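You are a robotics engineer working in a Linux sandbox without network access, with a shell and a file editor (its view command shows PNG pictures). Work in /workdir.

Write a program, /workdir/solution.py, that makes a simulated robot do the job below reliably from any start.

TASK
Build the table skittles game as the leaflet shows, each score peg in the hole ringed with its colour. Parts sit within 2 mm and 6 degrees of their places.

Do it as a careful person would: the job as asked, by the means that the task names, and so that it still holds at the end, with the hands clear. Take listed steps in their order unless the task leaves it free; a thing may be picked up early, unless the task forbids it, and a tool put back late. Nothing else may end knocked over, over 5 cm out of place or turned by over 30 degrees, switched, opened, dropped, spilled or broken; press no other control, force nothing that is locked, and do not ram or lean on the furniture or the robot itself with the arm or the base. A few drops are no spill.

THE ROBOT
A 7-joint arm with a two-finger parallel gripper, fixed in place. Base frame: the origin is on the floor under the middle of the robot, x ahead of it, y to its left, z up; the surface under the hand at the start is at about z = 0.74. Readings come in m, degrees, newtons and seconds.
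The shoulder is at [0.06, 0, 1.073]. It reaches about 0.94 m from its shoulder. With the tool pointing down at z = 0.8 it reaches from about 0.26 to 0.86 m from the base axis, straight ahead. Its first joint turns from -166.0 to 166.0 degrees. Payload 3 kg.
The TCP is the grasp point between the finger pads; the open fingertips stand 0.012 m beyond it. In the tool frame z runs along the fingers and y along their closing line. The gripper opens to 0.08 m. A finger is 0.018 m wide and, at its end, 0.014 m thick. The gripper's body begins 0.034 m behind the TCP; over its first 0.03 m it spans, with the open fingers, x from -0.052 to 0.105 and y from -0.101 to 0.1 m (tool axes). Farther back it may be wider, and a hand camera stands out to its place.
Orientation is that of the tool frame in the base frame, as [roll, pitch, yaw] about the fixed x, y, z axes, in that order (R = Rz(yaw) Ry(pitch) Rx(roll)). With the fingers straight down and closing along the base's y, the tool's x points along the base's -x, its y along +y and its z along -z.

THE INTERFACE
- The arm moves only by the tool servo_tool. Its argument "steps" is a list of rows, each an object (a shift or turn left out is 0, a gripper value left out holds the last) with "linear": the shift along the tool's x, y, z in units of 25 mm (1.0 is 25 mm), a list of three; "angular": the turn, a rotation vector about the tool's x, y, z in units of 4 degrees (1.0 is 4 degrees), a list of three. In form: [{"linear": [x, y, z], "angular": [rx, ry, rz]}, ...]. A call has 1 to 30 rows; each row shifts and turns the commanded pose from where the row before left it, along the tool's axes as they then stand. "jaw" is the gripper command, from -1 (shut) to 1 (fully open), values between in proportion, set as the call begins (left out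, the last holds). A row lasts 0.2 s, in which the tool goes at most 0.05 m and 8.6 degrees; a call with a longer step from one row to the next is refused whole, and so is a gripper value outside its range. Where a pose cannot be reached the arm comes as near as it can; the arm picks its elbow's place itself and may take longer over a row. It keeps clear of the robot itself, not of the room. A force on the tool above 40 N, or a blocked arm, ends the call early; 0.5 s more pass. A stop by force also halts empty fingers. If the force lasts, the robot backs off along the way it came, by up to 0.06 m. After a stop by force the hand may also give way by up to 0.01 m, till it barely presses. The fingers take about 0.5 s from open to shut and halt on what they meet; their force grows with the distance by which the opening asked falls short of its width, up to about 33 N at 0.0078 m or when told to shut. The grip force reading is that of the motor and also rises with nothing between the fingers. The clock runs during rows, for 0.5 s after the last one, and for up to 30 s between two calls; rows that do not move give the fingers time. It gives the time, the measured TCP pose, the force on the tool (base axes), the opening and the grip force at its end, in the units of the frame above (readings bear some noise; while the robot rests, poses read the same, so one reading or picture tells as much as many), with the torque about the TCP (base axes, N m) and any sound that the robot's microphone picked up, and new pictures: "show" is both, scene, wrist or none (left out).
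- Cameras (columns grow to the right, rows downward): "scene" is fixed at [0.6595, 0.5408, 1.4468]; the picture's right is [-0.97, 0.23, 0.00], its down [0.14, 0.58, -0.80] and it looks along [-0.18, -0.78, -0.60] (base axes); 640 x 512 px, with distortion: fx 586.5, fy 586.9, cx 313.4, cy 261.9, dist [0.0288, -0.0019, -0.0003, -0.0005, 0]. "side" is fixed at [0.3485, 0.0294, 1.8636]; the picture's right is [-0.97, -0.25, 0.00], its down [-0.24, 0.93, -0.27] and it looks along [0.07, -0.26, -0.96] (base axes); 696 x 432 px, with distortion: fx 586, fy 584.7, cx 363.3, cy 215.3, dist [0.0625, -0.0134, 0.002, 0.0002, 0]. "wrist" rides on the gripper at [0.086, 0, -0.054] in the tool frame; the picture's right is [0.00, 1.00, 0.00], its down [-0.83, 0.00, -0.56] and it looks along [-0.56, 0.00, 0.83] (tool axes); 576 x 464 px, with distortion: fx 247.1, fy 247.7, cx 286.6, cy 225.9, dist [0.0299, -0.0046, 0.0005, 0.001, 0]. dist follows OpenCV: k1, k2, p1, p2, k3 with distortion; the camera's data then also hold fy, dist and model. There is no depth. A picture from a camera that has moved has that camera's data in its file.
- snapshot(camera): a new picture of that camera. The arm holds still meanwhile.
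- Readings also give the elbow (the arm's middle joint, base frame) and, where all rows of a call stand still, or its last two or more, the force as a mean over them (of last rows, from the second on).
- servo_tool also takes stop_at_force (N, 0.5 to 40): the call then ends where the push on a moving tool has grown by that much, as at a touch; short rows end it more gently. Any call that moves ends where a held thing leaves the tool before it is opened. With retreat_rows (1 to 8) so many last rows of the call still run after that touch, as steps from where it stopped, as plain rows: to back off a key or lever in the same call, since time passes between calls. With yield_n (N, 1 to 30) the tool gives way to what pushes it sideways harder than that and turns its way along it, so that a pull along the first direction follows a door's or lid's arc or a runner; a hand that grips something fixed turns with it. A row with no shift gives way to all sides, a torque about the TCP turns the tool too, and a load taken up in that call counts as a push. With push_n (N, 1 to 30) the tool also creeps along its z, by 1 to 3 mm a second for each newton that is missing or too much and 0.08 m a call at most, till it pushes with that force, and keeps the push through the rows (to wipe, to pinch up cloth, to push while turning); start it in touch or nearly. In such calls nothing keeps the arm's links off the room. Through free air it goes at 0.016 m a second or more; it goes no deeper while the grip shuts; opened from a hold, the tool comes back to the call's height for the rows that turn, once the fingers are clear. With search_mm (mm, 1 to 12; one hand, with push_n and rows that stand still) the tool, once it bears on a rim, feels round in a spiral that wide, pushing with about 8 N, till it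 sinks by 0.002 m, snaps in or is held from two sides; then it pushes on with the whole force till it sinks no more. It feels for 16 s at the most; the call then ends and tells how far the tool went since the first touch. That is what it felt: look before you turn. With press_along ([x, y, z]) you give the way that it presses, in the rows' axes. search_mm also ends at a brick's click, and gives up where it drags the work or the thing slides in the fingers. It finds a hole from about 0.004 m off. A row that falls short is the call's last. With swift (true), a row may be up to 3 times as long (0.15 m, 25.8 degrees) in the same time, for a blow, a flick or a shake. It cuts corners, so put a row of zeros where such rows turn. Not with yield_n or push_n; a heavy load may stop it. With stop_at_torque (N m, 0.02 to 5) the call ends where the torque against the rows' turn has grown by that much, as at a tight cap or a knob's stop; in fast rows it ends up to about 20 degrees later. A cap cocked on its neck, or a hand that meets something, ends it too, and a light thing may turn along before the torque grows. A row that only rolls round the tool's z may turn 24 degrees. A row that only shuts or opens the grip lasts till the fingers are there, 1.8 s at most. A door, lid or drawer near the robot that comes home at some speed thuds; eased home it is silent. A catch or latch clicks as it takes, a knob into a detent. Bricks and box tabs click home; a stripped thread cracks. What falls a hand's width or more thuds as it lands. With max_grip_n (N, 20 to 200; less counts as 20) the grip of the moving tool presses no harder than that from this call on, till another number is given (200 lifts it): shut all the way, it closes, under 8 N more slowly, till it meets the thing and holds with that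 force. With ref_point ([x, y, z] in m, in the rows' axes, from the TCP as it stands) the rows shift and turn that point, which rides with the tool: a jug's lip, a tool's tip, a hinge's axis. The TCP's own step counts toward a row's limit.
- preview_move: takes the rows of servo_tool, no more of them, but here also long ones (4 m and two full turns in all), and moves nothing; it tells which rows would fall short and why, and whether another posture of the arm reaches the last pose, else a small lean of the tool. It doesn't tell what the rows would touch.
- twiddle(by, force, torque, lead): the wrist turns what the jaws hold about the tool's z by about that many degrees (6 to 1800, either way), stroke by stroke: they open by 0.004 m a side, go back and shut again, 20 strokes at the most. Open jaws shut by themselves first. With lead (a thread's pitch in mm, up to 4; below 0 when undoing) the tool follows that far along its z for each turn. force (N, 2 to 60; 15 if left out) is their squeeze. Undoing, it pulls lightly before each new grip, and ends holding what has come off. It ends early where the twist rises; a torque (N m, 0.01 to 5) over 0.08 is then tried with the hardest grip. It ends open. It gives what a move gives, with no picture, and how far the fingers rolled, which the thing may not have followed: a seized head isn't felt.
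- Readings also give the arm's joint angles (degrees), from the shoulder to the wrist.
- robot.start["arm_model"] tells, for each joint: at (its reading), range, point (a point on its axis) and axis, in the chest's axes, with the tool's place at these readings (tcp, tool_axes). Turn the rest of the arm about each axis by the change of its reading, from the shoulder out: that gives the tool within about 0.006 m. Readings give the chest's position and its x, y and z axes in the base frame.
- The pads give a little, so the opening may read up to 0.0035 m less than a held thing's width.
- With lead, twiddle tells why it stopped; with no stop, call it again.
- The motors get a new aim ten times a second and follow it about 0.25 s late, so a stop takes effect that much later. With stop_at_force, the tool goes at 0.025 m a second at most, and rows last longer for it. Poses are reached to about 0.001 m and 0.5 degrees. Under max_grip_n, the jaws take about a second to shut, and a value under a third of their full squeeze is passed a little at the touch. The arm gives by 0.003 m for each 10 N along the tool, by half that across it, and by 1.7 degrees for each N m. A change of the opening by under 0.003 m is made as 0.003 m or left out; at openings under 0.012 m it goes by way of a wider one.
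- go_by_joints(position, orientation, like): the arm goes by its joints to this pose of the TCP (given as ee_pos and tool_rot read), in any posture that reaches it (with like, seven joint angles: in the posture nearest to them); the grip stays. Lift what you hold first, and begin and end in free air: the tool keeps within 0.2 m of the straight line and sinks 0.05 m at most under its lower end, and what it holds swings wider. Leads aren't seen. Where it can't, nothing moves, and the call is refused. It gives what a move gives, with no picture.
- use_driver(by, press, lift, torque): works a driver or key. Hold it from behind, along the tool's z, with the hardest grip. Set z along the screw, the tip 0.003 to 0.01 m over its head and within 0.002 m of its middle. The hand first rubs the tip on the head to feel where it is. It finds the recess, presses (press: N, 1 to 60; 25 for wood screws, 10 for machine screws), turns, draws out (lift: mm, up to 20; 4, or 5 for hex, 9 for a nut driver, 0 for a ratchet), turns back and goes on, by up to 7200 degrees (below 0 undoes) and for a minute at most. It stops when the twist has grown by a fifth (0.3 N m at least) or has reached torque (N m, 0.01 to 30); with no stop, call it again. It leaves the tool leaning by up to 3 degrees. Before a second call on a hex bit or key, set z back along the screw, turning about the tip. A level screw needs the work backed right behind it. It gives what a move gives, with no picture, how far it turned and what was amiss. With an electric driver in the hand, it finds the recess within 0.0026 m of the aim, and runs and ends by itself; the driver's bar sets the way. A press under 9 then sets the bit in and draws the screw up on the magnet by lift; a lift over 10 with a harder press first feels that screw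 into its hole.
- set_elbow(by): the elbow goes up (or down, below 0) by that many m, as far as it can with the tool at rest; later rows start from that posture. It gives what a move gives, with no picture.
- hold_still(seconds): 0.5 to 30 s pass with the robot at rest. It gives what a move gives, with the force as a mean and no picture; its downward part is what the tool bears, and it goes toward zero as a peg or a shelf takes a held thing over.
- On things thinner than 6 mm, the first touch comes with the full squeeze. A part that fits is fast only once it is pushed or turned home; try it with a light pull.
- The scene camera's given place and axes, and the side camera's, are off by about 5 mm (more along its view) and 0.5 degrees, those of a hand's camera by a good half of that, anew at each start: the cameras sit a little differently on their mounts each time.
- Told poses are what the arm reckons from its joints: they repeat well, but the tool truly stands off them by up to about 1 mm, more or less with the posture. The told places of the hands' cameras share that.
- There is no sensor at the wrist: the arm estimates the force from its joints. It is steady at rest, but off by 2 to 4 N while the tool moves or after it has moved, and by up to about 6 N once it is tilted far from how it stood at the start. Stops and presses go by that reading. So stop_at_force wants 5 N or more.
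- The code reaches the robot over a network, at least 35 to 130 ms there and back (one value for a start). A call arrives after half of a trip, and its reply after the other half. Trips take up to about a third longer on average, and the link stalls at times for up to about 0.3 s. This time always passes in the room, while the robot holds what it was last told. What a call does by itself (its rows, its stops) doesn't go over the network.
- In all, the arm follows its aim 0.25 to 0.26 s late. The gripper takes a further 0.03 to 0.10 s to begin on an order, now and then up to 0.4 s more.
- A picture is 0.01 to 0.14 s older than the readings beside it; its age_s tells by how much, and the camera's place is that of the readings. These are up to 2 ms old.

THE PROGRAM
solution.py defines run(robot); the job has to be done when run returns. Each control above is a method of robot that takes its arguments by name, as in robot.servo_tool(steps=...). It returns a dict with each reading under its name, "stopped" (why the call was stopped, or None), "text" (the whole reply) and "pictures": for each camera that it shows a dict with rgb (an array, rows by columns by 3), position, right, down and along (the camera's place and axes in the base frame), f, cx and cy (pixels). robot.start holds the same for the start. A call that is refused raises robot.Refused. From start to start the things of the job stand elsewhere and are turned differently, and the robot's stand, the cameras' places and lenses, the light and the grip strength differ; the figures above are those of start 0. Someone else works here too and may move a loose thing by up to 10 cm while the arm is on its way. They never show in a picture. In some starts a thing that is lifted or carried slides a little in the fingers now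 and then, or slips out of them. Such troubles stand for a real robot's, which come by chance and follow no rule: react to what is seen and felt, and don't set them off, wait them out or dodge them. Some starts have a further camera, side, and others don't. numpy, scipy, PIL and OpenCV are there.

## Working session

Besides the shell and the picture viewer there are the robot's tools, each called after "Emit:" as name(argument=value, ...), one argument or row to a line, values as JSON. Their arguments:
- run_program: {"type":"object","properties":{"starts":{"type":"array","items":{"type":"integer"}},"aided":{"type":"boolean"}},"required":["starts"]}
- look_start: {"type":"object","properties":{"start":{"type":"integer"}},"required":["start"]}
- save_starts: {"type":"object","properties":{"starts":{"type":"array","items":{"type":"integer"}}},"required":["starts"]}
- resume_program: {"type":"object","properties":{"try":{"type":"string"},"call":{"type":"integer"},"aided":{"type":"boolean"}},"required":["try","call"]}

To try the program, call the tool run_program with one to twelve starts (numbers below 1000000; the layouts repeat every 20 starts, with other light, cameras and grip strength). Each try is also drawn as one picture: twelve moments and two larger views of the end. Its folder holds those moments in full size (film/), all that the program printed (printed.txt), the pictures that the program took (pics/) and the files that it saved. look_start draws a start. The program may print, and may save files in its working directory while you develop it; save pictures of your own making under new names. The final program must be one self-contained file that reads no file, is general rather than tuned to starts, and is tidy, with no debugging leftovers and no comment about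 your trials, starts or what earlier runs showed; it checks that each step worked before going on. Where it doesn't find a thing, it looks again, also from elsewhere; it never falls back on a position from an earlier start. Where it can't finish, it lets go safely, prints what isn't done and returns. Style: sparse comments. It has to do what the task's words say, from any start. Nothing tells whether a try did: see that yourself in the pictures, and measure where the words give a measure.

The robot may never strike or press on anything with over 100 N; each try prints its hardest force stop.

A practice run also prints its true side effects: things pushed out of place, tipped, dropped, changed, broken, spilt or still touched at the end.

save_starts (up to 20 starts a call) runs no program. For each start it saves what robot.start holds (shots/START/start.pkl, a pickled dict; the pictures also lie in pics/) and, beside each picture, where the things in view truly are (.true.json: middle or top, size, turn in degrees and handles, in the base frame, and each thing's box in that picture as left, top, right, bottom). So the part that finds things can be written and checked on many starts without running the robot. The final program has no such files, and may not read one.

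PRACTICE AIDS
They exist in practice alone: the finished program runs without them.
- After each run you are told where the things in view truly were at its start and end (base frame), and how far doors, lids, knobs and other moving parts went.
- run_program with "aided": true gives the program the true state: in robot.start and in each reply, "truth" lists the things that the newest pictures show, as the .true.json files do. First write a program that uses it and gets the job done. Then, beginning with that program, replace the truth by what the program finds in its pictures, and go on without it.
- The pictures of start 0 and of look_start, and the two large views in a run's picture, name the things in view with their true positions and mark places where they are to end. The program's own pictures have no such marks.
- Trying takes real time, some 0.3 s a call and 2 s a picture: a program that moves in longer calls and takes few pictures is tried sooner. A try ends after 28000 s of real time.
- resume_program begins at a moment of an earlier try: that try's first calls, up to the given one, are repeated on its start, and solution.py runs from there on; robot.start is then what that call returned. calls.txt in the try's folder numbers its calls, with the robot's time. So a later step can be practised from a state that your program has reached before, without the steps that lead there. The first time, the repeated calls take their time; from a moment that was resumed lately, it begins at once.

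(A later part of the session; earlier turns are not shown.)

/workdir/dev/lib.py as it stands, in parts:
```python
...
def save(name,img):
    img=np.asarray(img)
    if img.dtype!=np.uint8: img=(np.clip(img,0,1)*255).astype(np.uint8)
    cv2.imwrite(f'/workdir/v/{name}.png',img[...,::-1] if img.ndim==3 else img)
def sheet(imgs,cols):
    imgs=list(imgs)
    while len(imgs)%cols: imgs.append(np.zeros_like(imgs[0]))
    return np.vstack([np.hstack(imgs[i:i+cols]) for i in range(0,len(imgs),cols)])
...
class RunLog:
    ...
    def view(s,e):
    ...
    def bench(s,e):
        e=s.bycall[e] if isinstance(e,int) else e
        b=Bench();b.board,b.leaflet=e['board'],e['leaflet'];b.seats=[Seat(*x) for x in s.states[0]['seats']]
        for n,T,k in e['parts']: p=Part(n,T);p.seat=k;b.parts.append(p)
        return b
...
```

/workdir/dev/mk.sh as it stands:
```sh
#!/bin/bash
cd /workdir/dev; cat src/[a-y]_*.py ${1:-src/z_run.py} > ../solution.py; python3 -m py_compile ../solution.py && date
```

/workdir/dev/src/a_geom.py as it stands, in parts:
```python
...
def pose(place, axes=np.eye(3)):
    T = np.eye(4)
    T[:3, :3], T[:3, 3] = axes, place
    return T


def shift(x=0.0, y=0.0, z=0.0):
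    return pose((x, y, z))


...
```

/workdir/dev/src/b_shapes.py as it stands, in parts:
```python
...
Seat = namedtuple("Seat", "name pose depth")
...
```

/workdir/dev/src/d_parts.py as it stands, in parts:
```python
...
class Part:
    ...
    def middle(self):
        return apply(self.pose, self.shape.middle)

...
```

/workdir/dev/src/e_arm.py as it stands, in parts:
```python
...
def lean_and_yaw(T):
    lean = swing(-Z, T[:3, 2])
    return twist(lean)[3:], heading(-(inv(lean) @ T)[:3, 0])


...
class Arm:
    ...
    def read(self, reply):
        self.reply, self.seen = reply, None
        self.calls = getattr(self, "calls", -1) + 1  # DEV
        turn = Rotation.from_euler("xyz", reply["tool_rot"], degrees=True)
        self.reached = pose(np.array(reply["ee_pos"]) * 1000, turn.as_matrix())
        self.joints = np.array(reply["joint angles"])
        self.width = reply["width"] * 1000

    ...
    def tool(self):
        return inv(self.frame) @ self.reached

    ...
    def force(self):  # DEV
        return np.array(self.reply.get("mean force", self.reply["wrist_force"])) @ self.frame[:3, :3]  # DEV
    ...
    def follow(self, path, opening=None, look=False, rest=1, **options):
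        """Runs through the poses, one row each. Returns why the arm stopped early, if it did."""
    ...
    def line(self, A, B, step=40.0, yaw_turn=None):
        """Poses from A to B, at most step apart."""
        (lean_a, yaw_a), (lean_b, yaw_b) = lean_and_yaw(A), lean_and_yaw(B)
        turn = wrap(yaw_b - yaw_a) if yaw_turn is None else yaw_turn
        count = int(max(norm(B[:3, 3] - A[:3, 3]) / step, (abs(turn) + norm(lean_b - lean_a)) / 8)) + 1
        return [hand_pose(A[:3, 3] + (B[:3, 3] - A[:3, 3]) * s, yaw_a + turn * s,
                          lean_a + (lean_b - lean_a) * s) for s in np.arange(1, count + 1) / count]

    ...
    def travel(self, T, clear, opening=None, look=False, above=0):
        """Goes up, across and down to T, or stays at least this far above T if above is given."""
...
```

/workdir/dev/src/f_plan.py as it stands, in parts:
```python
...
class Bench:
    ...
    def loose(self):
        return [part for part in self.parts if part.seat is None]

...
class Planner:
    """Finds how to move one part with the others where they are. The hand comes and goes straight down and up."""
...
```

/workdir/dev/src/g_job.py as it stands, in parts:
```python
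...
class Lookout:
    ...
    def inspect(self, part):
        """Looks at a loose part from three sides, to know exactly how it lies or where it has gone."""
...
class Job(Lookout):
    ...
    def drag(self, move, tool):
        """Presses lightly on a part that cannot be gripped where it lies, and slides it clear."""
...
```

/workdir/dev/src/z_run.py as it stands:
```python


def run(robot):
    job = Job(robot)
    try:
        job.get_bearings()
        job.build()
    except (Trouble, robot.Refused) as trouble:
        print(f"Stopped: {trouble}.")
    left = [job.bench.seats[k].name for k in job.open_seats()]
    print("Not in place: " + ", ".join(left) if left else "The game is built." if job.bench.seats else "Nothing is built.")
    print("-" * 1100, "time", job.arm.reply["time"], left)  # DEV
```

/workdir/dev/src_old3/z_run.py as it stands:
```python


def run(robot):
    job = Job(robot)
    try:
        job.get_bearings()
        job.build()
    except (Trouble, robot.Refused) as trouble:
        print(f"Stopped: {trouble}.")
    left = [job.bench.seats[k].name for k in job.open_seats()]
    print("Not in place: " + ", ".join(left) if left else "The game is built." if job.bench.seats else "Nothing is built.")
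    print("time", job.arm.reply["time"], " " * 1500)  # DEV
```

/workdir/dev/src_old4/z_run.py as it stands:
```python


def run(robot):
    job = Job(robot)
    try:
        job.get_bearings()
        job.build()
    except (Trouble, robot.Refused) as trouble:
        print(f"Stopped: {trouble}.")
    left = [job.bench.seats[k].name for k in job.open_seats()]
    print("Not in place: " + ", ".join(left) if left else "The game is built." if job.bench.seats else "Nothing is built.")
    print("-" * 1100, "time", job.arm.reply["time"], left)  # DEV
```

```bash
cd /workdir && cat dev/t_calls.py dev/t_raw.py; grep -n "" runs/025_start29/calls.txt | awk -F: '$1>140 && $1<175' | cut -c1-220; grep -B2 -A3 "did not close" runs/025_start29/printed.txt | cut -c1-300
```

```text
exec(open('/workdir/dev/lib.py').read())
R=RunLog(sys.argv[1]);a,b=int(sys.argv[2]),int(sys.argv[3])
T={int(l.split()[0]):l.split()[1] for l in open(R.dir+'/calls.txt') if l[0].isdigit()}
print(' | '.join('%d %ss %s %s%s'%(e['call'],T.get(e['call'],'?').split('.')[0],e['who'][1][:6],(inv(e['frame'])@e['reached'])[:3,3].round().astype(int).tolist(),'H' if e['held'] is not None else '') for e in R.log if a<=float(T.get(e['call'],0))<=b).replace(', ',','))
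exec(open('/workdir/dev/lib.py').read())
# args: run:call,call [zoom centre x,y,z half]; draws loose+seated parts
r,calls=sys.argv[1].split(':');R=RunLog(r);c0=np.array(list(map(float,sys.argv[2].split(','))));half=int(sys.argv[3]);z=int(sys.argv[4]);mark=len(sys.argv)>5
ims=[]
for c in map(int,calls.split(',')):
    e=R.bycall[c];v=R.view(e);b=R.bench(e)
    im=crop(v,[(p.shape,p.pose) for p in b.parts if norm(p.middle-c0)<60],c0,half,z,mark);cv2.putText(im,str(c),(3,15),0,.5,(255,255,0));ims.append(im)
save('a',sheet(ims,3))
141:141 270.9 s servo_tool
142:142 272.1 s servo_tool
143:143 273.7 s servo_tool
144:144 279.2 s servo_tool
145:145 282.5 s servo_tool
146:146 283.6 s servo_tool
147:147 286.7 s servo_tool
148:148 287.9 s servo_tool
149:149 292.7 s servo_tool
150:150 294.1 s go_by_joints
151:151 295.3 s servo_tool
152:152 301.2 s servo_tool
153:153 305.7 s servo_tool
154:154 306.9 s go_by_joints
155:155 308.1 s servo_tool
156:156 309.5 s servo_tool
157:157 313.9 s servo_tool
158:158 315.7 s servo_tool
159:159 317.0 s servo_tool
160:160 318.2 s servo_tool
161:161 319.8 s servo_tool
162:162 321.0 s servo_tool
163:163 325.6 s servo_tool
164:164 327.4 s go_by_joints
165:165 328.6 s servo_tool
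166:166 331.6 s servo_tool
167:167 332.8 s servo_tool
168:168 335.6 s servo_tool
169:169 336.8 s servo_tool
170:170 339.7 s servo_tool
171:171 341.2 s go_by_joints
172:172 342.4 s servo_tool
173:173 353.1 s servo_tool
174:174 354.6 s go_by_joints
2 242s post [-369.   17.   33.] p0 L0 aim(0.5 q0.79) t[-0.2  0.1  0.3] w21.7 h(0.0 -0.0 0.1 q0.69/0.68) b(-0.0 -0.5 0.1|0.98 185) b(0.0 0.0 -0.1|0.86 124) 0.4 0.6 0.5 0.8 0.7 0.7 0.4  end[-0.3 -0.1  0.2] F2 b(0.1 -0.2 -0.0|0.99 150) po(1.0 q0.46 m0.85)
   inspect post [-436.   76.   11.] t90.0 q0.83 moved 0.5 sure 0.32
Trouble: the fingers did not close squarely on the post.
3 308s post [-436.   76.   11.] p112 L22 aim(0.0 q0.84) t[0.3 0.2 0.3] w0.0
   audit b(-0.0 0.5 0.1|1.00 1139) po(0.6 q0.51 m0.77) po(0.5 q0.53 m0.73) po(0.4 q0.50 m0.75)
```

View /workdir/runs/025_start29/film.png

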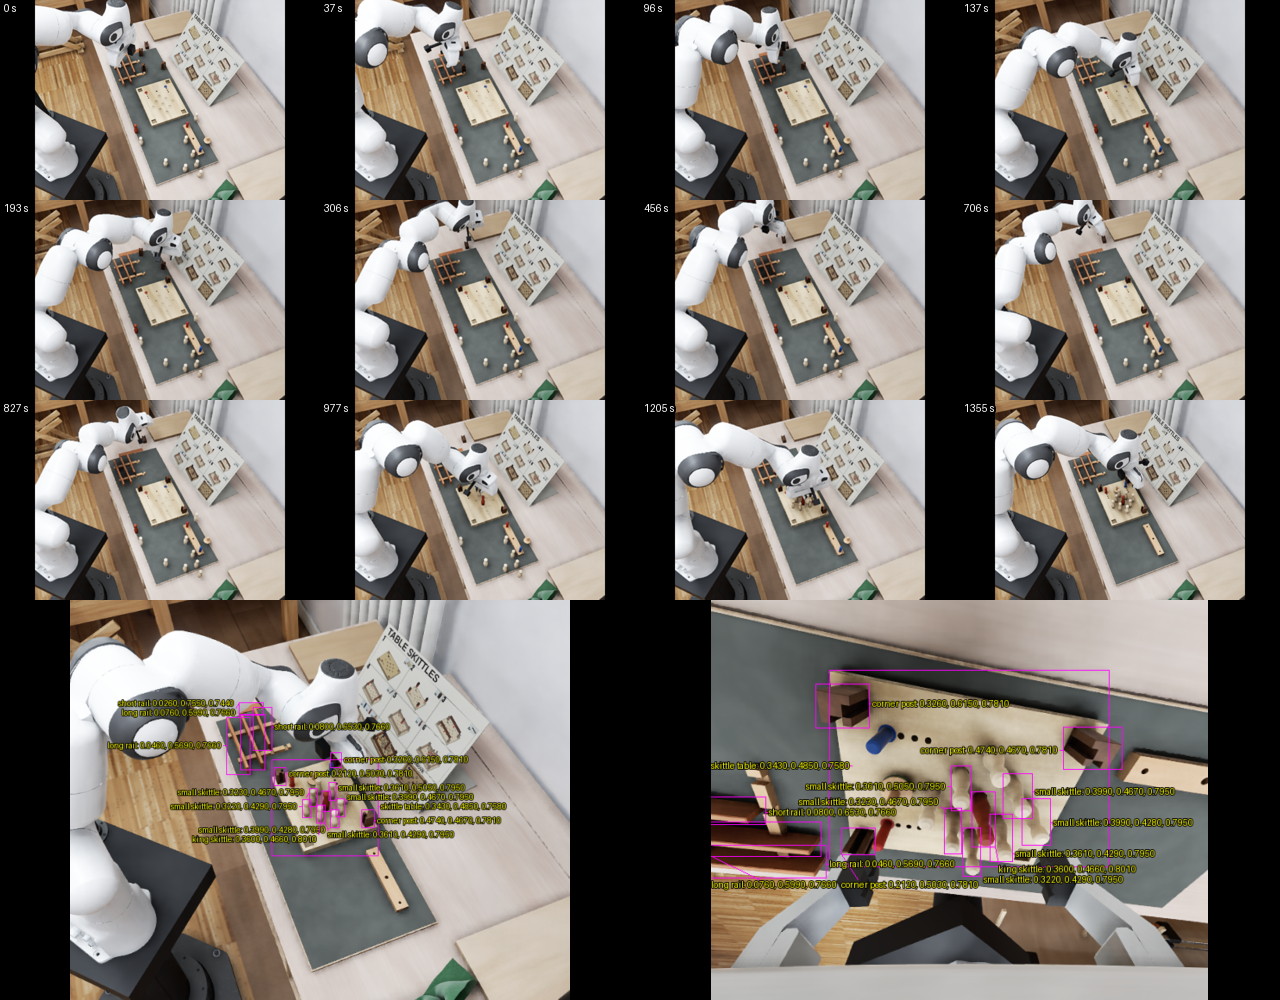

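```bash
cd /workdir && python3 dev/t_calls.py 025_start29 300 470; python3 dev/t_calls.py 025_start39 455 500; grep -n "DRAG" runs/025_start29/printed.txt | head -3 | cut -c1-200; awk '$1>195 && $1<240' runs/025_start29/calls.txt | tr '\n' ';'
```

```text
155 308s step [-438,77,111] | 165 328s audit [-34,-25,169] | 167 332s audit [18,-38,170] | 169 336s audit [40,11,170] | 172 342s audit [-9,41,170] | 175 355s inspec [-437,32,133] | 177 360s inspec [-392,70,133] | 180 367s inspec [-426,61,111] | 184 385s inspec [-466,16,123] | 186 389s inspec [-424,70,123] | 190 396s inspec [-477,62,111] | 195 426s inspec [-429,-76,126] | 198 433s inspec [-373,-23,125] | 200 438s inspec [-432,-17,132] | 204 463s step [-481,73,128]
195 465s step [-459,69,111] | 201 480s audit [-30,-26,168] | 203 484s audit [20,-33,168] | 205 488s audit [37,14,168] | 207 492s audit [-11,38,168]
22:aim(0.5 q0.83)  DRAG[ -4. -25.] touch-0.0 F[-2.  2.  3.] F[-1. -0.  1.]
25:aim(0.3 q0.84)  DRAG[-12. -22.] touch-0.0 F[-0. -0.  2.] F[-1.  1.  2.]
29:aim(0.4 q0.82)  DRAG[ -4. -25.] touch-0.0 F[1. 1. 2.] F[ 0. -1.  1.]
196 430.4 s servo_tool;197 432.0 s go_by_joints;198 433.1 s servo_tool;199 437.0 s servo_tool;200 438.1 s servo_tool;201 456.2 s servo_tool;202 461.1 s servo_tool;203 462.3 s go_by_joints;204 463.4 s servo_tool;205 464.9 s servo_tool;206 468.9 s servo_tool;207 471.5 s servo_tool;208 473.9 s servo_tool;209 475.4 s servo_tool;210 476.5 s servo_tool;211 479.8 s servo_tool;212 480.9 s servo_tool;213 484.2 s servo_tool;214 485.4 s servo_tool;215 486.2 s servo_tool;216 490.6 s servo_tool;217 491.9 s go_by_joints;218 493.1 s servo_tool;219 511.3 s servo_tool;220 515.9 s servo_tool;221 517.5 s go_by_joints;222 518.6 s servo_tool;223 520.1 s servo_tool;224 524.2 s servo_tool;225 526.6 s servo_tool;226 529.0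 s servo_tool;227 530.5 s servo_tool;228 531.6 s servo_tool;229 535.2 s servo_tool;230 536.4 s servo_tool;231 539.6 s servo_tool;232 540.8 s servo_tool;233 541.8 s servo_tool;234 546.2 s servo_tool;235 547.4 s go_by_joints;236 548.6 s servo_tool;237 556.5 s servo_tool;238 562.5 s servo_tool;239 564.2 s go_by_joints;
```

```bash
cd /workdir && python3 - <<'E'
exec(open('/workdir/dev/lib.py').read())
R=RunLog('025_start29');Q=RunLog('025_start39')
ims=[(R.view(c).rgb*255).astype(np.uint8) for c in (155,184,204)]+[(Q.view(195).rgb*255).astype(np.uint8)]
import glob
fs=sorted(glob.glob(R.dir+'/pics/*wrist.png'));print([f.split('/')[-1] for f in fs[70:90]])
save('a',sheet(ims,2))
E
```

```text
['279_wrist.png', '283_wrist.png', '285_wrist.png', '290_wrist.png', '294_wrist.png', '303_wrist.png', '305_wrist.png', '308_wrist.png', '312_wrist.png', '314_wrist.png', '317_wrist.png', '321_wrist.png', '330_wrist.png', '332_wrist.png', '335_wrist.png', '338_wrist.png', '341_wrist.png', '344_wrist.png', '348_wrist.png', '357_wrist.png']
```

View /workdir/v/a.png

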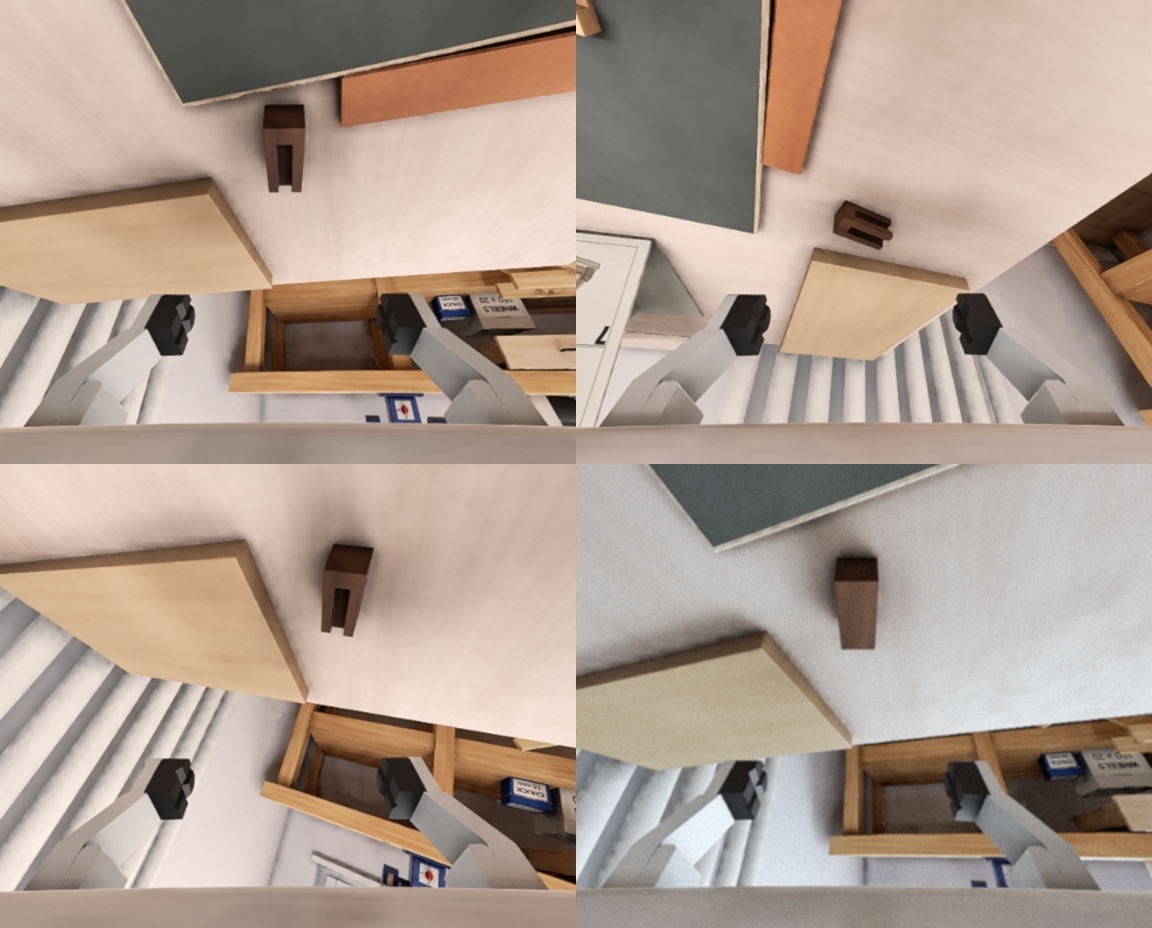

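```bash
cd /workdir && awk '$1>192 && $1<203' runs/025_start39/calls.txt; ls runs/025_start39 runs/025_start39/film; grep -n -B1 -A6 "was blocked" runs/025_start39/printed.txt | cut -c1-250; python3 - <<'E'
exec(open('/workdir/dev/lib.py').read())
Q=RunLog('025_start39')
e=Q.bycall[195];T=inv(e['frame'])@e['reached'];print(T)
b=Q.bench(e)
for p in b.parts:
    if p.name=='post' and p.middle[0]<-400: print(p.middle,p.pose)
e=[e for e in Q.log if e['call']>230][0];b=Q.bench(e)
for p in b.parts:
    if p.name=='post' and p.middle[0]<-400: print(e['call'],p.middle,p.pose)
E
```

```text
193 462.9 s servo_tool
194 464.2 s go_by_joints
195 465.4 s servo_tool
196 466.7 s servo_tool
197 471.1 s servo_tool
198 472.6 s servo_tool
199 477.0 s servo_tool
200 478.9 s go_by_joints
201 480.1 s servo_tool
202 483.0 s servo_tool
runs/025_start39:
calls.txt
film
film.png
index.pkl
log.pkl
pics
printed.txt
solution.py

runs/025_start39/film:
00_0s.png
01_38s.png
02_107s.png
03_151s.png
04_246s.png
05_343s.png
06_543s.png
07_750s.png
08_926s.png
09_1084s.png
10_1338s.png
11_1493s.png
15-   inspect post [-448.   66.   11.] t90.0 q0.68 moved 0.4 sure 0.38
16:Trouble: the way to the post was blocked.
17-3 465s post [-448.   66.   11.] p112 L21 aim(0.8 q0.84)  t[ -8.   -0.4 -17. ]
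18-   audit b(-0.0 0.2 -0.1|0.98 1128) po(0.5 q0.45 m0.74) po(0.9 q0.44 m0.70) po(0.4 q0.44 m0.73)
19-
20-   lost post [-447.93   65.78   11.  ] 8.723062057266028e-05
21-   found [('post', array([-492.,   39.,   11.]), 90, np.float64(0.62))] {}
22-   inspect post [-492.   39.   11.] t90.0 q0.62 moved 0.1 sure 0.32
[[   0.89   -0.29   -0.36 -458.92]
 [  -0.27   -0.96    0.1    69.11]
 [  -0.37    0.     -0.93  111.42]
 [   0.      0.      0.      1.  ]]
[-447.93   65.78   11.  ] [[   0.     -0.28   -0.96 -424.92]
 [   0.     -0.96    0.28   58.96]
 [  -1.     -0.     -0.     11.  ]
 [   0.      0.      0.      1.  ]]
234 [-492.38   38.95   11.  ] [[   0.     -0.39   -0.92 -470.28]
 [   0.     -0.92    0.39   29.58]
 [  -1.     -0.     -0.     11.  ]
 [   0.      0.      0.      1.  ]]
```

```bash
cd /workdir && grep -n -B2 -A6 "did not close" runs/025_start39/printed.txt | cut -c1-250; grep -n -A3 "^7 " runs/025_start21/printed.txt | cut -c1-420
```

```text
39-15 1098s skittle [ 201. -181.   40.] p12 L11 aim(0.1 q0.71) t[-0.3  0.1 -0.6] w13.3 h(-0.2 -0.3 0.1 q0.85/0.84) b(0.0 0.2 0.1|0.99 152) b(-0.2 0.0 0.0|0.95 109) 0.3  end[ 0.2  0.4 -0.1] F-0 b(0.1 -0.0 -0.0|1.00 137) sk(0.5 q0.52 m0.73)
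40-   inspect skittle [348. 187.   9.] t93.8 q0.62 moved 0.3 sure 0.00
41:Trouble: the fingers did not close squarely on the skittle.
42-16 1154s skittle [348. 187.   9.] p90 L3 aim(0.2 q0.62) t[-0.1 -0.3  0.1]  w23.3
43-   audit b(-0.0 -0.2 -0.0|0.98 499) lo(0.7 q0.73 m0.87) lo(1.0 q0.75 m0.89) sh(1.5 q0.71 m0.81) sh(0.6 q0.63 m0.83) po(0.5 q0.50 m0.68) po(0.7 q0.49 m0.71) po(0.6 q0.52 m0.79) ki(0.7 q0.83 m0.97) sk(0.8 q0.45 m0.76) sk(0.3 q0.38 m0.73) sk(0.6 q0.4
44-
45-   inspect skittle [348. 187.   9.] t93.8 q0.69 moved 0.6 sure 0.00
46-16 1223s skittle [348. 187.   9.] p90 L3 aim(0.4 q0.63) t[ 0.3 -0.1  0. ] w13.7 h(0.1 -0.1 -0.1 q0.78/0.80)  down-0.1 F-2
47-   inspect skittle [360. -65.  18.] t93.8 q0.74 moved 0.7 sure 0.00
18:7 482s short rail [-428.   34.   20.] p35 L39 aim(1.0 q0.43) t[ 0.3  0.2 -0.8] w7.1 SLID(-6.6 18.0 7.3 q0.58/0.76) MAT h(-0.0 0.1 -0.0 q0.81/0.81) h(-0.0 0.0 -0.2 q0.72/0.80)  down1.4 F2
19-Trouble: the short rail slid in the fingers and has to be taken anew.
20:7 527s short rail [-380.  -65.   23.] p0 L0 aim(1.7 q0.52) t[-0.2  0.2 -0.1] w7.4 h(0.2 0.2 0.2 q0.60/0.73) b(-0.1 -0.0 0.1|1.00 213) b(-0.2 0.1 -0.0|0.99 187) 0.4 0.4 0.3  end[ 0.2  0.1 37.1] F2 [stopped in row 3: it sank and bears again, or is held from t] SEARCH[-0.6  1.  16.2] MAT SLID(3.0 2.0 9.1 q0.22/0.68) h(-0.1 -0.2 -0.0 q0.46/0.48)  down-2.1 F1
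21-   audit b(0.1 -0.4 -0.1|0.99 1023) lo(0.7 q0.75 m0.90) lo(0.4 q0.77 m0.91) sh(0.5 q0.70 m0.89) po(0.3 q0.59 m0.78) po(1.7 q0.59 m0.80) po(0.7 q0.60 m0.81) po(0.3 q0.56 m0.78)
22-
23-   doubt short rail [-280.15   69.35   23.  ] [np.float64(0.6890965732087228)] aim(3.0 q0.54)
--
25:7 634s short rail [-268.   69.   23.] p0 L0 aim(3.0 q0.54) aim(0.1 q0.70) t[ 0.5  0.  -0.2] w7.4 h(0.7 0.2 0.0 q0.74/0.72) b(-0.2 -0.0 -0.0|1.00 210) b(0.3 0.2 -0.0|0.99 182) 0.5 0.5 0.6 0.4  end[-0.1 -0.1  0.3] F2 b(0.2 0.0 0.0|0.98 192) sh(0.6 q0.73 m0.94)
26-8 671s king [202.  94.  46.] p0 L0 aim(0.1 q0.94) t[ 0.1  0.3 -0.6] w13.8 h(-0.2 -0.1 -0.3 q0.96/0.96) b(-0.1 0.0 0.0|0.98 257) b(0.1 0.3 -0.0|0.95 251) 0.3  end[ 0.   0.2 -0.2] F2 b(-0.0 -0.2 0.0|1.00 235) ki(0.5 q0.91 m0.95)
27-9 704s skittle [276. 116.  40.] p0 L0 aim(0.6 q0.72) t[-0.2 -0.  -0.3] w13.6 h(0.1 -0.0 0.2 q0.85/0.85) b(-0.3 -0.2 -0.0|0.96 235) b(0.2 0.2 0.0|0.86 226) 0.6 0.6 0.3  end[0.2 0.1 0.1] F1 b(0.1 0.0 -0.0|1.00 205) sk(0.3 q0.64 m0.84)
28-10 741s skittle [295.  35.  40.] p0 L0 aim(0.6 q0.53) t[ 0.   0.  -0.2] w13.8 h(0.2 0.1 0.1 q0.73/0.74) b(-0.1 -0.5 0.0|1.00 221) b(0.2 -0.1 -0.0|0.97 195) 0.3 0.1  end[-0.1 -0.  -0.3] F1 b(-0.2 0.3 -0.0|1.00 203) sk(0.2 q0.39 m0.90)
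```

```bash
cd /workdir && cat dev/x_common.py; sed -n 1,40p dev/x_p3.py; cat dev/x_track.py | head -30; cat dev/src/c_view.py
```

```text
def setup(robot,n):
    import pickle
    np.set_printoptions(suppress=True,precision=2,linewidth=180)
    job=Job(robot);arm=job.arm
    w=pickle.load(open(f'/workdir/surv/w{n}.pkl','rb'))
    arm.frame,arm.mount=w['frame'],w['mount']
    d=pickle.load(open(f'/workdir/surv/{n}.pkl','rb'));arm.grey=np.median([c for c in (View(*v).mat_colour() for v in d['views']) if c is not None],0)
    return job,arm,[Part(*p) for p in w['parts']]
LOG=[]
def snap(arm,tag):
    import pickle
    v=arm.view();LOG.append((tag,v.picture,v.camera,v.tool,v.width));pickle.dump(LOG,open('log.pkl','wb'))
def st(arm):
    return '%s F%s w%.1f g%.0f %s'%(arm.tool[:3,3],arm.force.round(1),arm.width,arm.reply['grasp_force'],arm.reply['stopped'] or '')
BRD=[np.eye(4)]
def refit_board(arm,parts):
    v=arm.view();B=BRD[0]
    mask=v.clear_of(v.eye+[0,0,-2000],[(p.shape,p.pose) for p in parts])
    x,met,count=fit(BOARD,[v],lambda x,v:v.inverse@B@motion([x[0],x[1],0,0,0,x[2]]),[1,1,.3],(3,2,1.5),[mask])
    BRD[0]=B@motion([x[0],x[1],0,0,0,x[2]]);print('   board',twist(BRD[0])[[0,1,5]],met,count)
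def pick(arm,p,G,opening,tag,parts):
    arm.travel(shift(z=50)@G,opening=opening)
    arm.move(G,10,rest=2)
    arm.follow([],opening=0,rest=3);w=arm.width
    hold=inv(arm.tool)@p.pose; hold[1,3]-=apply(hold,p.shape.middle)[1]
    arm.move(shift(z=70)@G,20,look=True);snap(arm,tag+' lift')
    p.pose=arm.tool@hold;q=Part(p.name,p.pose);q.refit([arm.view()],(1,1,1,2,2,2),(4,3,2,1.5))
    print(tag,'w %.1f %.1f'%(w,arm.width),'inhand',twist(inv(arm.tool)@about(-p.middle*0,q.pose@inv(p.pose))@arm.tool),'q %.2f'%q.quality)
    return hold
def place(arm,p,hold,seat,depth,opening,tag,parts,search=True):
    P=BRD[0]@seat@inv(hold)
    arm.travel(shift(z=depth+25)@P,look=True);p.pose=arm.tool@hold
    refit_board(arm,parts);P=BRD[0]@seat@inv(hold)
    arm.move(shift(z=depth+3)@P,10,rest=2);e=twist(arm.tool@inv(P));e[:3]=arm.tool[:3,3]-P[:3,3]
    arm.move(shift(z=-3)@P,2,stop_at_force=8,rest=0)
    print('   pre',e,'end',arm.tool[:3,3]-P[:3,3],arm.force.round(1),arm.reply['torque'])
    if arm.tool[2,3]-P[2,3]>1.5 and search:
        snap(arm,tag+' stuck')
        arm.follow([],rest=3,push_n=12,search_mm=2);arm.aim=arm.reached
        print('   search',arm.tool[:3,3]-P[:3,3],arm.force.round(1),arm.reply['stopped'][:70])
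    snap(arm,tag+' in')
    arm.follow([],opening=opening,rest=2)
    p.pose=BRD[0]@seat
    arm.move(shift(z=70)@arm.goal,20,look=True);snap(arm,tag+' off')
exec(open('/workdir/dev/x_common.py').read())
def run(robot):
    job,arm,parts=setup(robot,0)
    for place in ([0,-80,165],[-300,0,165]):
        place=np.array(place,float);o=arm.outward(place)
        arm.travel(hand_pose(place,o));print('r',norm(place[:2]-arm.shoulder[:2]),arm.joints)
        for d in (-40,-70,-85,-100,-110,-60,0,'e',100,150,175,190,200,100,0,'e'):
            if d=='e':
                arm.read(robot.set_elbow(by=0.3));print('  elbow',arm.joints,twist(inv(arm.aim)@arm.reached),arm.reply['stopped']);continue
            T=hand_pose(place,o+d);prev=lean_and_yaw(arm.goal)[1]
            arm.follow(arm.line(arm.goal,T));print(d,arm.joints,arm.solve([T])[0][0].round(),norm(twist(inv(T)@arm.tool)).round(1))
    print(arm.reply['text'])

def run(robot):
    arm = Arm(robot)
    arm.frame = shift(0, 0, 740)
    f = np.array([0, 0, 25.])
    def e(T):
        D = inv(arm.tool) @ T
        return np.r_[(apply(D, f) - f)[:2], twist(D)[5]]
    res = {}
    for r, az, yaw in ((450, -80, 0), (600, -60, 70), (380, -95, -60), (700, -70, 20)):
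        T = hand_pose(bearing(az) * r + X * 60 + Z * 200, az + yaw)
        arm.move(shift(z=13) @ T, 30); arm.take_posture(arm.solve([T])[0][0]); arm.move(T, 5)
        for k in range(18):
            arm.follow([shift(z=4) @ T @ spin(Z, 1.3 * (-1) ** (k // 3)), T]); a = e(T)
            step = (2, 1, 0.4)[k % 3]
            arm.follow([shift(z=-z) @ T for z in np.arange(step, 2.01, step)], stop_at_force=8); b = e(T)
            res.setdefault(step, []).append(np.r_[a, b - a])
            res.setdefault(r, []).append(a)
    for k in res:
        A = np.array(res[k]); print(k, "mean", A.mean(0), "sd", A.std(0))
    print(np.array(res[600]).T)

# ---------------------------------------------------------------- pictures

# Light, hue and warmth of each material as against the mat, from shade to full light.
COLOURS = {
    "mat": [(-1.5, 0.01, 0.02), (0.3, 0, -0.01)],
    "table": [(-0.3, 0.1, 0.33), (0.3, 0.08, 0.22), (0.55, 0.062, 0.14), (1, 0.052, 0.11)],
    "paper": [(0.3, 0.01, 0.07), (1, 0.01, 0.06)],
    "board": [(-0.4, -0.04, 0.46), (0.45, -0.03, 0.3), (0.65, -0.015, 0.22), (1, -0.01, 0.19)],
    "beech": [(-0.5, 0.01, 0.66), (0.4, -0.01, 0.46), (0.8, -0.01, 0.32)],
    "post": [(-2.4, 0.3, 0.84), (-1.1, 0.17, 0.77), (-0.1, 0.15, 0.53), (0.15, 0.15, 0.48)],
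    "rail": [(-0.95, 0.2, 0.97), (-0.45, 0.16, 0.92), (0.2, 0.1, 0.71), (0.65, 0.06, 0.56)],
    "ivory": [(-0.7, 0.025, 0.48), (-0.4, 0.015, 0.39), (0.3, 0.01, 0.31), (0.6, 0.01, 0.2), (1, 0.015, 0.15)],
    "king": [(-1.7, 0.8, 1.52), (-0.8, 0.62, 1.45), (-0.2, 0.56, 1.17), (0.25, 0.46, 0.88)],
    "red": [(-2.1, 1, 1.15), (-1.6, 1.3, 1.5), (-1.2, 1.32, 1.75), (-0.7, 1.24, 1.59), (0.2, 0.72, 0.78)],
    "blue": [(-2.1, 0.5, -0.65), (-1.6, 0.43, -1), (-1.1, 0.2, -1.15), (-0.35, 0.17, -1.12), (0.25, 0.11, -0.82)],
    "green": [(-1.2, -0.74, -0.23), (0.3, -0.45, -0.11)],
}
ALIKE = {("ivory", "board"): 0.1, ("ivory", "paper"): 0.3, ("beech", "board"): 0.5, ("paper", "mat"): 0}
TINTS = sorted({kind.tint for kind in KINDS.values()})
GAMMA = 2.2


def told_camera(picture):
    axes = np.c_[picture["right"], picture["down"], picture["along"]]
    return pose(np.array(picture["position"]) * 1000, Rotation.from_matrix(axes).as_matrix())


def sample(image, uv, border=cv2.BORDER_REPLICATE, how=cv2.INTER_LINEAR):
    """The image's values at a 2-d array of pixel places."""
    uv = np.clip(uv, -3000, 3000).astype(np.float32)
    return cv2.remap(image, uv, None, how, borderMode=border)


class View:
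    """A picture and where it was taken from."""

    def __init__(self, picture, camera, tool=None, width=0.0, lighting=None):
        self.lighting, self.colours, self.inverse = lighting, None, inv(camera)
        self.picture, self.camera, self.tool, self.width = picture, camera, tool, width
        self.rgb = np.asarray(picture["rgb"], np.float32) / 255
        self.free = np.zeros(self.rgb.shape[:2], np.uint8)
        self.free[3:-3, 3:-3] = 1
        if tool is not None:
            boxes = hand_boxes(width)[:7]
            boxes[6, 0, 2] = -50
            for low, high in boxes:
                self.paint(self.free, apply(tool, corners(low - 0.7, high + 0.7)), 0)

    @property
    def eye(self):
        return self.camera[:3, 3]

    def corrected(self, frame, mount):
        """The same picture after corrections to the bench frame and the camera's mount."""
        return View(self.picture, inv(frame) @ self.camera @ mount, inv(frame) @ self.tool, self.width, self.lighting)

    def lens(self, q):
        """Pixel places of points given in the camera's frame."""
        p = self.picture
        k1, k2, p1, p2, k3 = map(float, p.get("dist", np.zeros(5)))
        depth = np.maximum(q[..., 2], 1)
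        x, y = q[..., 0] / depth, q[..., 1] / depth
        r = np.minimum(x * x + y * y, 3)
        gain = 1 + r * (k1 + r * (k2 + r * k3))
        xy = np.clip(x * y, -3, 3)
        u = x * gain + 2 * p1 * xy + p2 * (r + 2 * np.minimum(x * x, 3))
        v = y * gain + 2 * p2 * xy + p1 * (r + 2 * np.minimum(y * y, 3))
        return np.stack([u * p["f"] + p["cx"], v * p.get("fy", p["f"]) + p["cy"]], -1)

    def pixels(self, points):
        camera = self.camera.astype(points.dtype) if points.dtype == np.float32 else self.camera
        return self.lens((points - camera[:3, 3]) @ camera[:3, :3])

    def paint(self, image, points, value):
        """Fills the convex hull of the points' images."""
        uv = np.clip(self.pixels(points), -3000, 3000)
        hull = cv2.convexHull(np.round(uv * 8).astype(np.int32))
        cv2.fillConvexPoly(image, hull, value, shift=3)

    def at(self, image, uv):
        flat = np.reshape(uv, (-1, 1, 2))
        if not len(flat):
            return np.zeros(uv.shape[:-1] + image.shape[2:], image.dtype)
        how = cv2.INTER_NEAREST if image.dtype == np.uint8 else cv2.INTER_LINEAR
        values = sample(image, uv if uv.ndim == 3 else flat, cv2.BORDER_CONSTANT, how)
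        return values.reshape(uv.shape[:-1] + image.shape[2:])

    def mat_colour(self):
        """The mat's colour in this picture, or None where too little of it shows."""
        x, y = np.meshgrid(np.arange(MAT[0][0] + 9, MAT[1][0], 9), np.arange(MAT[0][1] + 9, MAT[1][1], 9))
        points = np.stack([x, y, np.full_like(x, MAT_TOP)], -1).astype(float)
        uv = self.pixels(points)
        rgb = self.at(self.rgb, uv)[(self.at(self.free, uv) > 0) & ((abs(x) > 135) | (y < -110))]
        rgb = rgb[rgb[:, 0] < rgb[:, 1] * 1.1]
        return np.median(rgb, 0) if len(rgb) > 60 else None

    def tones(self, grey):
        """Light, hue and warmth of each pixel as against the mat's usual colour."""
        mat = self.mat_colour()
        if mat is not None:
            grey = grey * np.clip(mat[1] / grey[1], 0.7, 1.4)
        r, g, b = cv2.split(np.log((cv2.GaussianBlur(self.rgb, (0, 0), 0.8) + 0.03) / np.float32(grey + 0.03)))
        return (r + g + b) / 3, r - 2 * g + b, r - b

    def likeness(self, tint):
        """For each pixel, how surely it shows this material (0 to 255)."""
        if self.colours is None:
            grey, cast = self.lighting
            light, hue, warmth = self.tones(grey)
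            hue, warmth = (v - float(c) * ramp(light, -0.4, 0.4) for v, c in zip((hue, warmth), cast))
            step = np.clip((light + 3) * 50, 0, 255).astype(np.uint8)
            level = np.arange(256) / 50 - 3
            blown = ramp(np.maximum(self.rgb[..., 0], self.rgb[..., 2]), 0.95, 1) * 0.06
            match = {}
            for name, knots in COLOURS.items():
                lights, hues, warmths = np.array(knots).T
                h, w = np.interp(level, lights, hues), np.interp(level, lights, warmths)
                beyond = (level - np.clip(level, lights[0], lights[-1])) / 0.15
                loose = 0.018 + 0.1 * abs(h) + 0.02 * abs(w) + 0.03 * np.maximum(-level - 0.5, 0)
                h, w, beyond, loose, wide = (cv2.LUT(step, np.float32(v)) for v in
                                             (h, w, beyond, loose, 0.05 + 0.08 * abs(w)))
                miss = ((hue - h) / (loose + blown)) ** 2 + ((warmth - w) / (wide + blown * 2)) ** 2
                match[name] = cv2.pow(1 + (miss + beyond ** 2) / 8, -5)
            self.colours = {}
            for name in [*TINTS, "paper", "green"]:
                rivals = [m * ALIKE.get((name, n), 1) for n, m in match.items() if n != name]
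                share = match[name] / (match[name] + np.max(rivals, 0) + 0.003)
                self.colours[name] = (share * 255).astype(np.uint8)
            # The top is beech with a green band; the holder and the rack are beech too.
            wood, limit = self.colours["beech"], np.full_like(self.free, 255)
            band = np.minimum(self.colours.pop("green"), cv2.dilate(wood, np.ones((7, 7), np.uint8)))
            for low, high in [HOLDER, *RACK]:
                self.paint(limit, corners(np.subtract(low, 1.5), np.add(high, 1.5)), 100)
            self.colours["beech"] = np.minimum(np.maximum(wood, band), limit)
        return self.colours[tint]

    def clear_of(self, place, others):
        """Where the picture is covered neither by the hand nor by things nearer than place."""
        free = self.free.copy()
        limit = norm(place - self.eye)
        for shape, T in others:
            middle = apply(T, shape.middle)
            if norm(middle - self.eye) < limit and (middle - self.eye) @ self.camera[:3, 2] > 20:
                for hull in shape.hulls:
                    self.paint(free, apply(T, hull), 0)
        return cv2.erode(free, np.ones((3, 3), np.uint8))


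def read_lighting(views, board):
    """The mat's colour, and the cast in hue and warmth that the light gives to the board."""
    grey = np.median([c for c in map(View.mat_colour, views) if c is not None], 0)
    face = apply(board, BOARD.skin[BOARD.skin[:, 2] == BOARD_TOP] * [0.9, 0.9, 1])
    light, hue, warmth = np.vstack([
        view.at(np.dstack(view.tones(grey)), view.pixels(face))[view.at(view.free, view.pixels(face)) > 0]
        for view in views]).T
    lights, hues, warmths = np.array(COLOURS["board"]).T
    return grey, np.median([hue - np.interp(light, lights, hues), warmth - np.interp(light, lights, warmths)], 1)


def edge_profiles(view, uv, normal, reach, polarity):
    """How strong an edge lies at each offset along the normals."""
    offsets = np.arange(-reach - 2, reach + 2.01, 0.25)
    along = normal[:, ::-1] * [1, -1]
    line = uv[:, None] + normal[:, None] * offsets[:, None]
    colour = sum(sample(view.rgb, line + along[:, None] * k, how=cv2.INTER_CUBIC)
                 for k in (-0.8, 0, 0.8)) / 3
    # Blur acts on the light itself, so edges keep their places only with the gamma undone.
    light = np.maximum(colour, 0.02) ** GAMMA
    slope = ndimage.gaussian_filter1d(light, 2.0, axis=1, order=1) * 4
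    slope /= GAMMA * ndimage.uniform_filter1d(light, 41, axis=1) ** (1 - 1 / GAMMA)
    if polarity is None:
        strength = np.maximum(slope[..., 1], 0) * 1.7
    else:
        grey = slope.mean(-1, keepdims=True)
        strength = norm(grey + (slope - grey) * 2, axis=-1)
    return offsets, strength, line


def fit(shape, views, placed, sigma, reaches, masks=None, tint=None):
    """Fits a shape's edges to pictures.

    placed(x, view) is the shape's pose in the camera's frame; sigma is the prior spread of x.
    Returns x and, for each view, the share of edge points that found an edge and their number.
    """
    # A last unknown is by how many pixels light and shade make the shape seem swollen.
    sigma = np.r_[sigma, 0.5]
    x = np.zeros(len(sigma))
    masks = masks or [view.free for view in views]
    for reach in reaches:
        slopes, strengths, owner = [], [], []
        for k, (view, mask) in enumerate(zip(views, masks)):
            T = placed(x[:-1], view)
            points, across, rim = shape.outline(inv(T)[:3, 3])
            uv = view.lens(apply(T, points))
            keep = view.at(mask, uv) > 0
            if not keep.any():
                continue
            points, across, rim, uv = points[keep], across[keep], rim[keep], uv[keep]
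            sight = points - inv(T)[:3, 3]
            along = view.lens(apply(T, points + 0.05 * unit(np.cross(sight, across)))) - uv
            normal = unit(along[:, ::-1] * [1, -1])
            outward = view.lens(apply(T, points + 0.05 * across)) - uv
            normal *= np.sign((normal * outward).sum(1) + 1e-12)[:, None]
            moved = [view.lens(apply(placed(x[:-1] + d, view), points)) for d in np.eye(len(x) - 1) * 0.01]
            slopes.append(np.stack([((m - uv) * normal).sum(1) * 100 for m in moved] + [np.ones(len(uv))], 1))
            offsets, strength, line = edge_profiles(view, uv + normal * x[-1], normal, reach, tint)
            if tint is not None:
                like = view.at(view.likeness(tint), line) / 255
                inner, outer = np.roll(like, 6, 1), np.roll(like, -6, 1)
                gate = (0.15 + 0.85 * inner) * (1 - 0.6 * outer)
                strength = strength * np.where(rim[:, None], gate, np.maximum(inner, outer) * 0.7 + 0.1)
            strengths.append(strength)
            owner.append(np.full(len(uv), k))
        if not slopes:
            return x[:-1], np.zeros(len(views)), np.zeros(len(views))
        J, S, owner = np.vstack(slopes), np.vstack(strengths), np.concatenate(owner)
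        before, peak, after = S[:, 7:-9], S[:, 8:-8], S[:, 9:-7]
        where = offsets[8:-8] + 0.125 * np.clip(
            (before - after) / np.minimum(before - 2 * peak + after, -1e-9), -1, 1)
        worth = np.where((peak >= before) & (peak > after), peak / (peak + 0.04), 0)
        step, rows = np.zeros(len(x)), np.arange(len(J))
        for spread in reach * np.array([0.7, 0.5, 0.35, 0.25, 0.2]):
            miss = where - (J @ step)[:, None]
            vote = worth / (1 + (miss / spread) ** 2)
            best = vote.argmax(1)
            weight = vote[rows, best] * worth[rows, best] / (1 + (miss[rows, best] / spread) ** 2)
            weight = weight / (0.35 * max(reach, 1.5)) ** 2
            step = np.linalg.solve(J.T @ (J * weight[:, None]) + np.diag(sigma ** -2),
                                   J.T @ (weight * where[rows, best]) - x / sigma ** 2)
        x = x + step
    met = (ramp(worth, 0.12, 0.35) * (abs(where - (J @ step)[:, None]) < 0.7)).max(1)
    count = np.bincount(owner, minlength=len(views))
    fit.swell = x[-1]  # DEV
    return x[:-1], np.bincount(owner, met, len(views)) / np.maximum(count, 1), count


def ground_map(view, centre, half, step, height):
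    """The picture as seen from straight above, at this height."""
    ticks = np.arange(-half, half + step / 2, step)
    x, y = np.meshgrid(centre[0] + ticks, centre[1] + ticks)
    uv = view.pixels(np.stack([x, y, np.full_like(x, height)], -1))
    return sample(view.rgb, uv), view.at(view.free, uv)


def board_pattern(step, yaw):
    """Brightness and colourfulness of the board from above, turned by yaw."""
    fine = np.full((361, 361, 2), (0.3, 0), np.float32)
    fine[81:280, 56:305] = 0.85, 0
    for x, y in SOCKETS:
        fine[169 + y:192 + y, 169 + x:192 + x, 0] = 0.4
    for x, y in RINGED:
        cv2.circle(fine, (180 + x, 180 + y), 8, (0.35, 1), -1)
        for i in range(4):
            cv2.circle(fine, (180 + x + 13 * i, 180 + y), 3, (0.1, 0), -1)
    mask = np.zeros((361, 361, 1), np.float32)
    mask[63:298, 32:329] = 1
    half = int(185 / step)
    M = cv2.getRotationMatrix2D((180, 180), -yaw, 1 / step)
    M[:, 2] += half - 180
    fine = np.dstack([cv2.GaussianBlur(fine, (0, 0), step * 0.6), mask])
    return cv2.warpAffine(fine, M, (2 * half + 1,) * 2)


def spot_board(view, centre, half, height, step):
    """The likeliest pose of the board within half of centre, and how well it matches."""
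    rgb, free = ground_map(view, centre, half + 185, step, height)
    grey = rgb.mean(-1)
    grey = np.where(free > 0, grey, grey[free > 0].mean() if free.any() else 0).astype(np.float32)
    vivid = (rgb[..., 0] - rgb[..., 1:].max(-1)).clip(0) + (rgb[..., 2] - rgb[..., 0]).clip(0)
    vivid = (vivid - cv2.blur(vivid, (int(60 / step),) * 2)) * free

    def match(yaw):
        light, paint, mask = cv2.split(board_pattern(step, yaw))
        light = (light - (light * mask).sum() / mask.sum()) * mask
        mean, power, cross, rings = (cv2.matchTemplate(a, b, cv2.TM_CCORR) for a, b in (
            (grey, mask), (grey * grey, mask), (grey, light), (vivid, paint)))
        spread = np.sqrt(np.maximum(power - mean ** 2 / mask.sum(), mask.sum() * 0.01))
        score = cross / spread / norm(light) + np.clip(rings / paint.sum(), -0.2, 0.2)
        row, column = np.unravel_index(score.argmax(), score.shape)
        return score[row, column], yaw, (np.array([column, row]) - (len(score) - 1) / 2) * step

    best = max(map(match, range(0, 360, 6)), key=lambda m: m[0])
    score, yaw, offset = max(map(match, best[1] + np.arange(-4, 5)), key=lambda m: m[0])
    return pose(np.r_[centre[:2] + offset, height - BOARD_TOP]) @ spin(Z, yaw), score



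def read_rings(views):
    """The names of the pegs that belong in the two ringed holes."""
    redness = []
    for hole in RINGED:
        ring = np.array([np.r_[hole, BOARD_TOP] + bearing(t) * 6 for t in range(0, 360, 20)])
        red, _, blue = np.vstack([view.at(view.rgb, view.pixels(ring)) for view in views]).T
        redness.append((red - blue).mean())
    return ["blue peg", "red peg"] if redness[0] < redness[1] else ["red peg", "blue peg"]
```

```bash
cd /workdir && cat > dev/x_restore.py <<'E'
def restore(robot, run, call):
    import pickle, glob
    d = pickle.load(open(f'/workdir/runs/{run}/log.pkl', 'rb'))
    e = [e for e in d['log'] if e['call'] <= call][-1]
    for k, v in d['start'].items(): robot.start.setdefault(k, v)
    job = Job(robot); arm, b = job.arm, job.bench
    arm.frame, arm.mount, arm.lighting = e['frame'], e['mount'], e['lighting']
    b.board, b.leaflet = e['board'], e['leaflet']; b.seats = [Seat(*x) for x in d['states'][0]['seats']]
    for n, T, k in e['parts']:
        p = Part(n, T); p.seat = k; p.quality = 0.7; b.parts.append(p)
    job.surveys = 1
    return job
def st(arm):
    return '%s F%s w%.1f %s' % (arm.tool[:3, 3].round(1), arm.force.round(1), arm.width, (arm.reply['stopped'] or '')[:60])
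E
cat > dev/x_drag.py <<'E'
exec(open('/workdir/dev/x_restore.py').read())
def run(robot):
    job = restore(robot, '025_start29', 204); arm, bench = job.arm, job.bench
    part = [p for p in bench.loose() if p.name == 'post'][0]
    for push in (5, 10):
        move = Planner(arm, bench, part).drag(); tool = move.start.tool
        way = move.targets[0][1] @ inv(part.pose); print(part.middle, 'way', way[:3, 3], 'lean', lean_and_yaw(tool))
        arm.travel(tool, job.clear, 0, above=45)
        arm.move(shift(z=5) @ tool, 5, stop_at_force=10); print(st(arm))
        arm.move(shift(z=-12) @ tool, 1.5, rest=0, stop_at_force=6); print(st(arm))
        down = (-arm.tool[2, :3]).tolist()
        arm.follow([], rest=4, push_n=push, press_along=down); print(st(arm))
        for k in range(2):
            arm.follow(arm.line(arm.goal, pose(way[:3, 3] / 2) @ arm.goal, 3), push_n=push, press_along=down, look=True); print(st(arm)); arm.view()
        arm.move(shift(z=55) @ arm.goal, 15)
        job.inspect(part)
        part = [p for p in bench.loose() if p.name == 'post'][0]
        print(part.middle)
E
dev/mk.sh x_drag.py
```

```text
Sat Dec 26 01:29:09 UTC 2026
```

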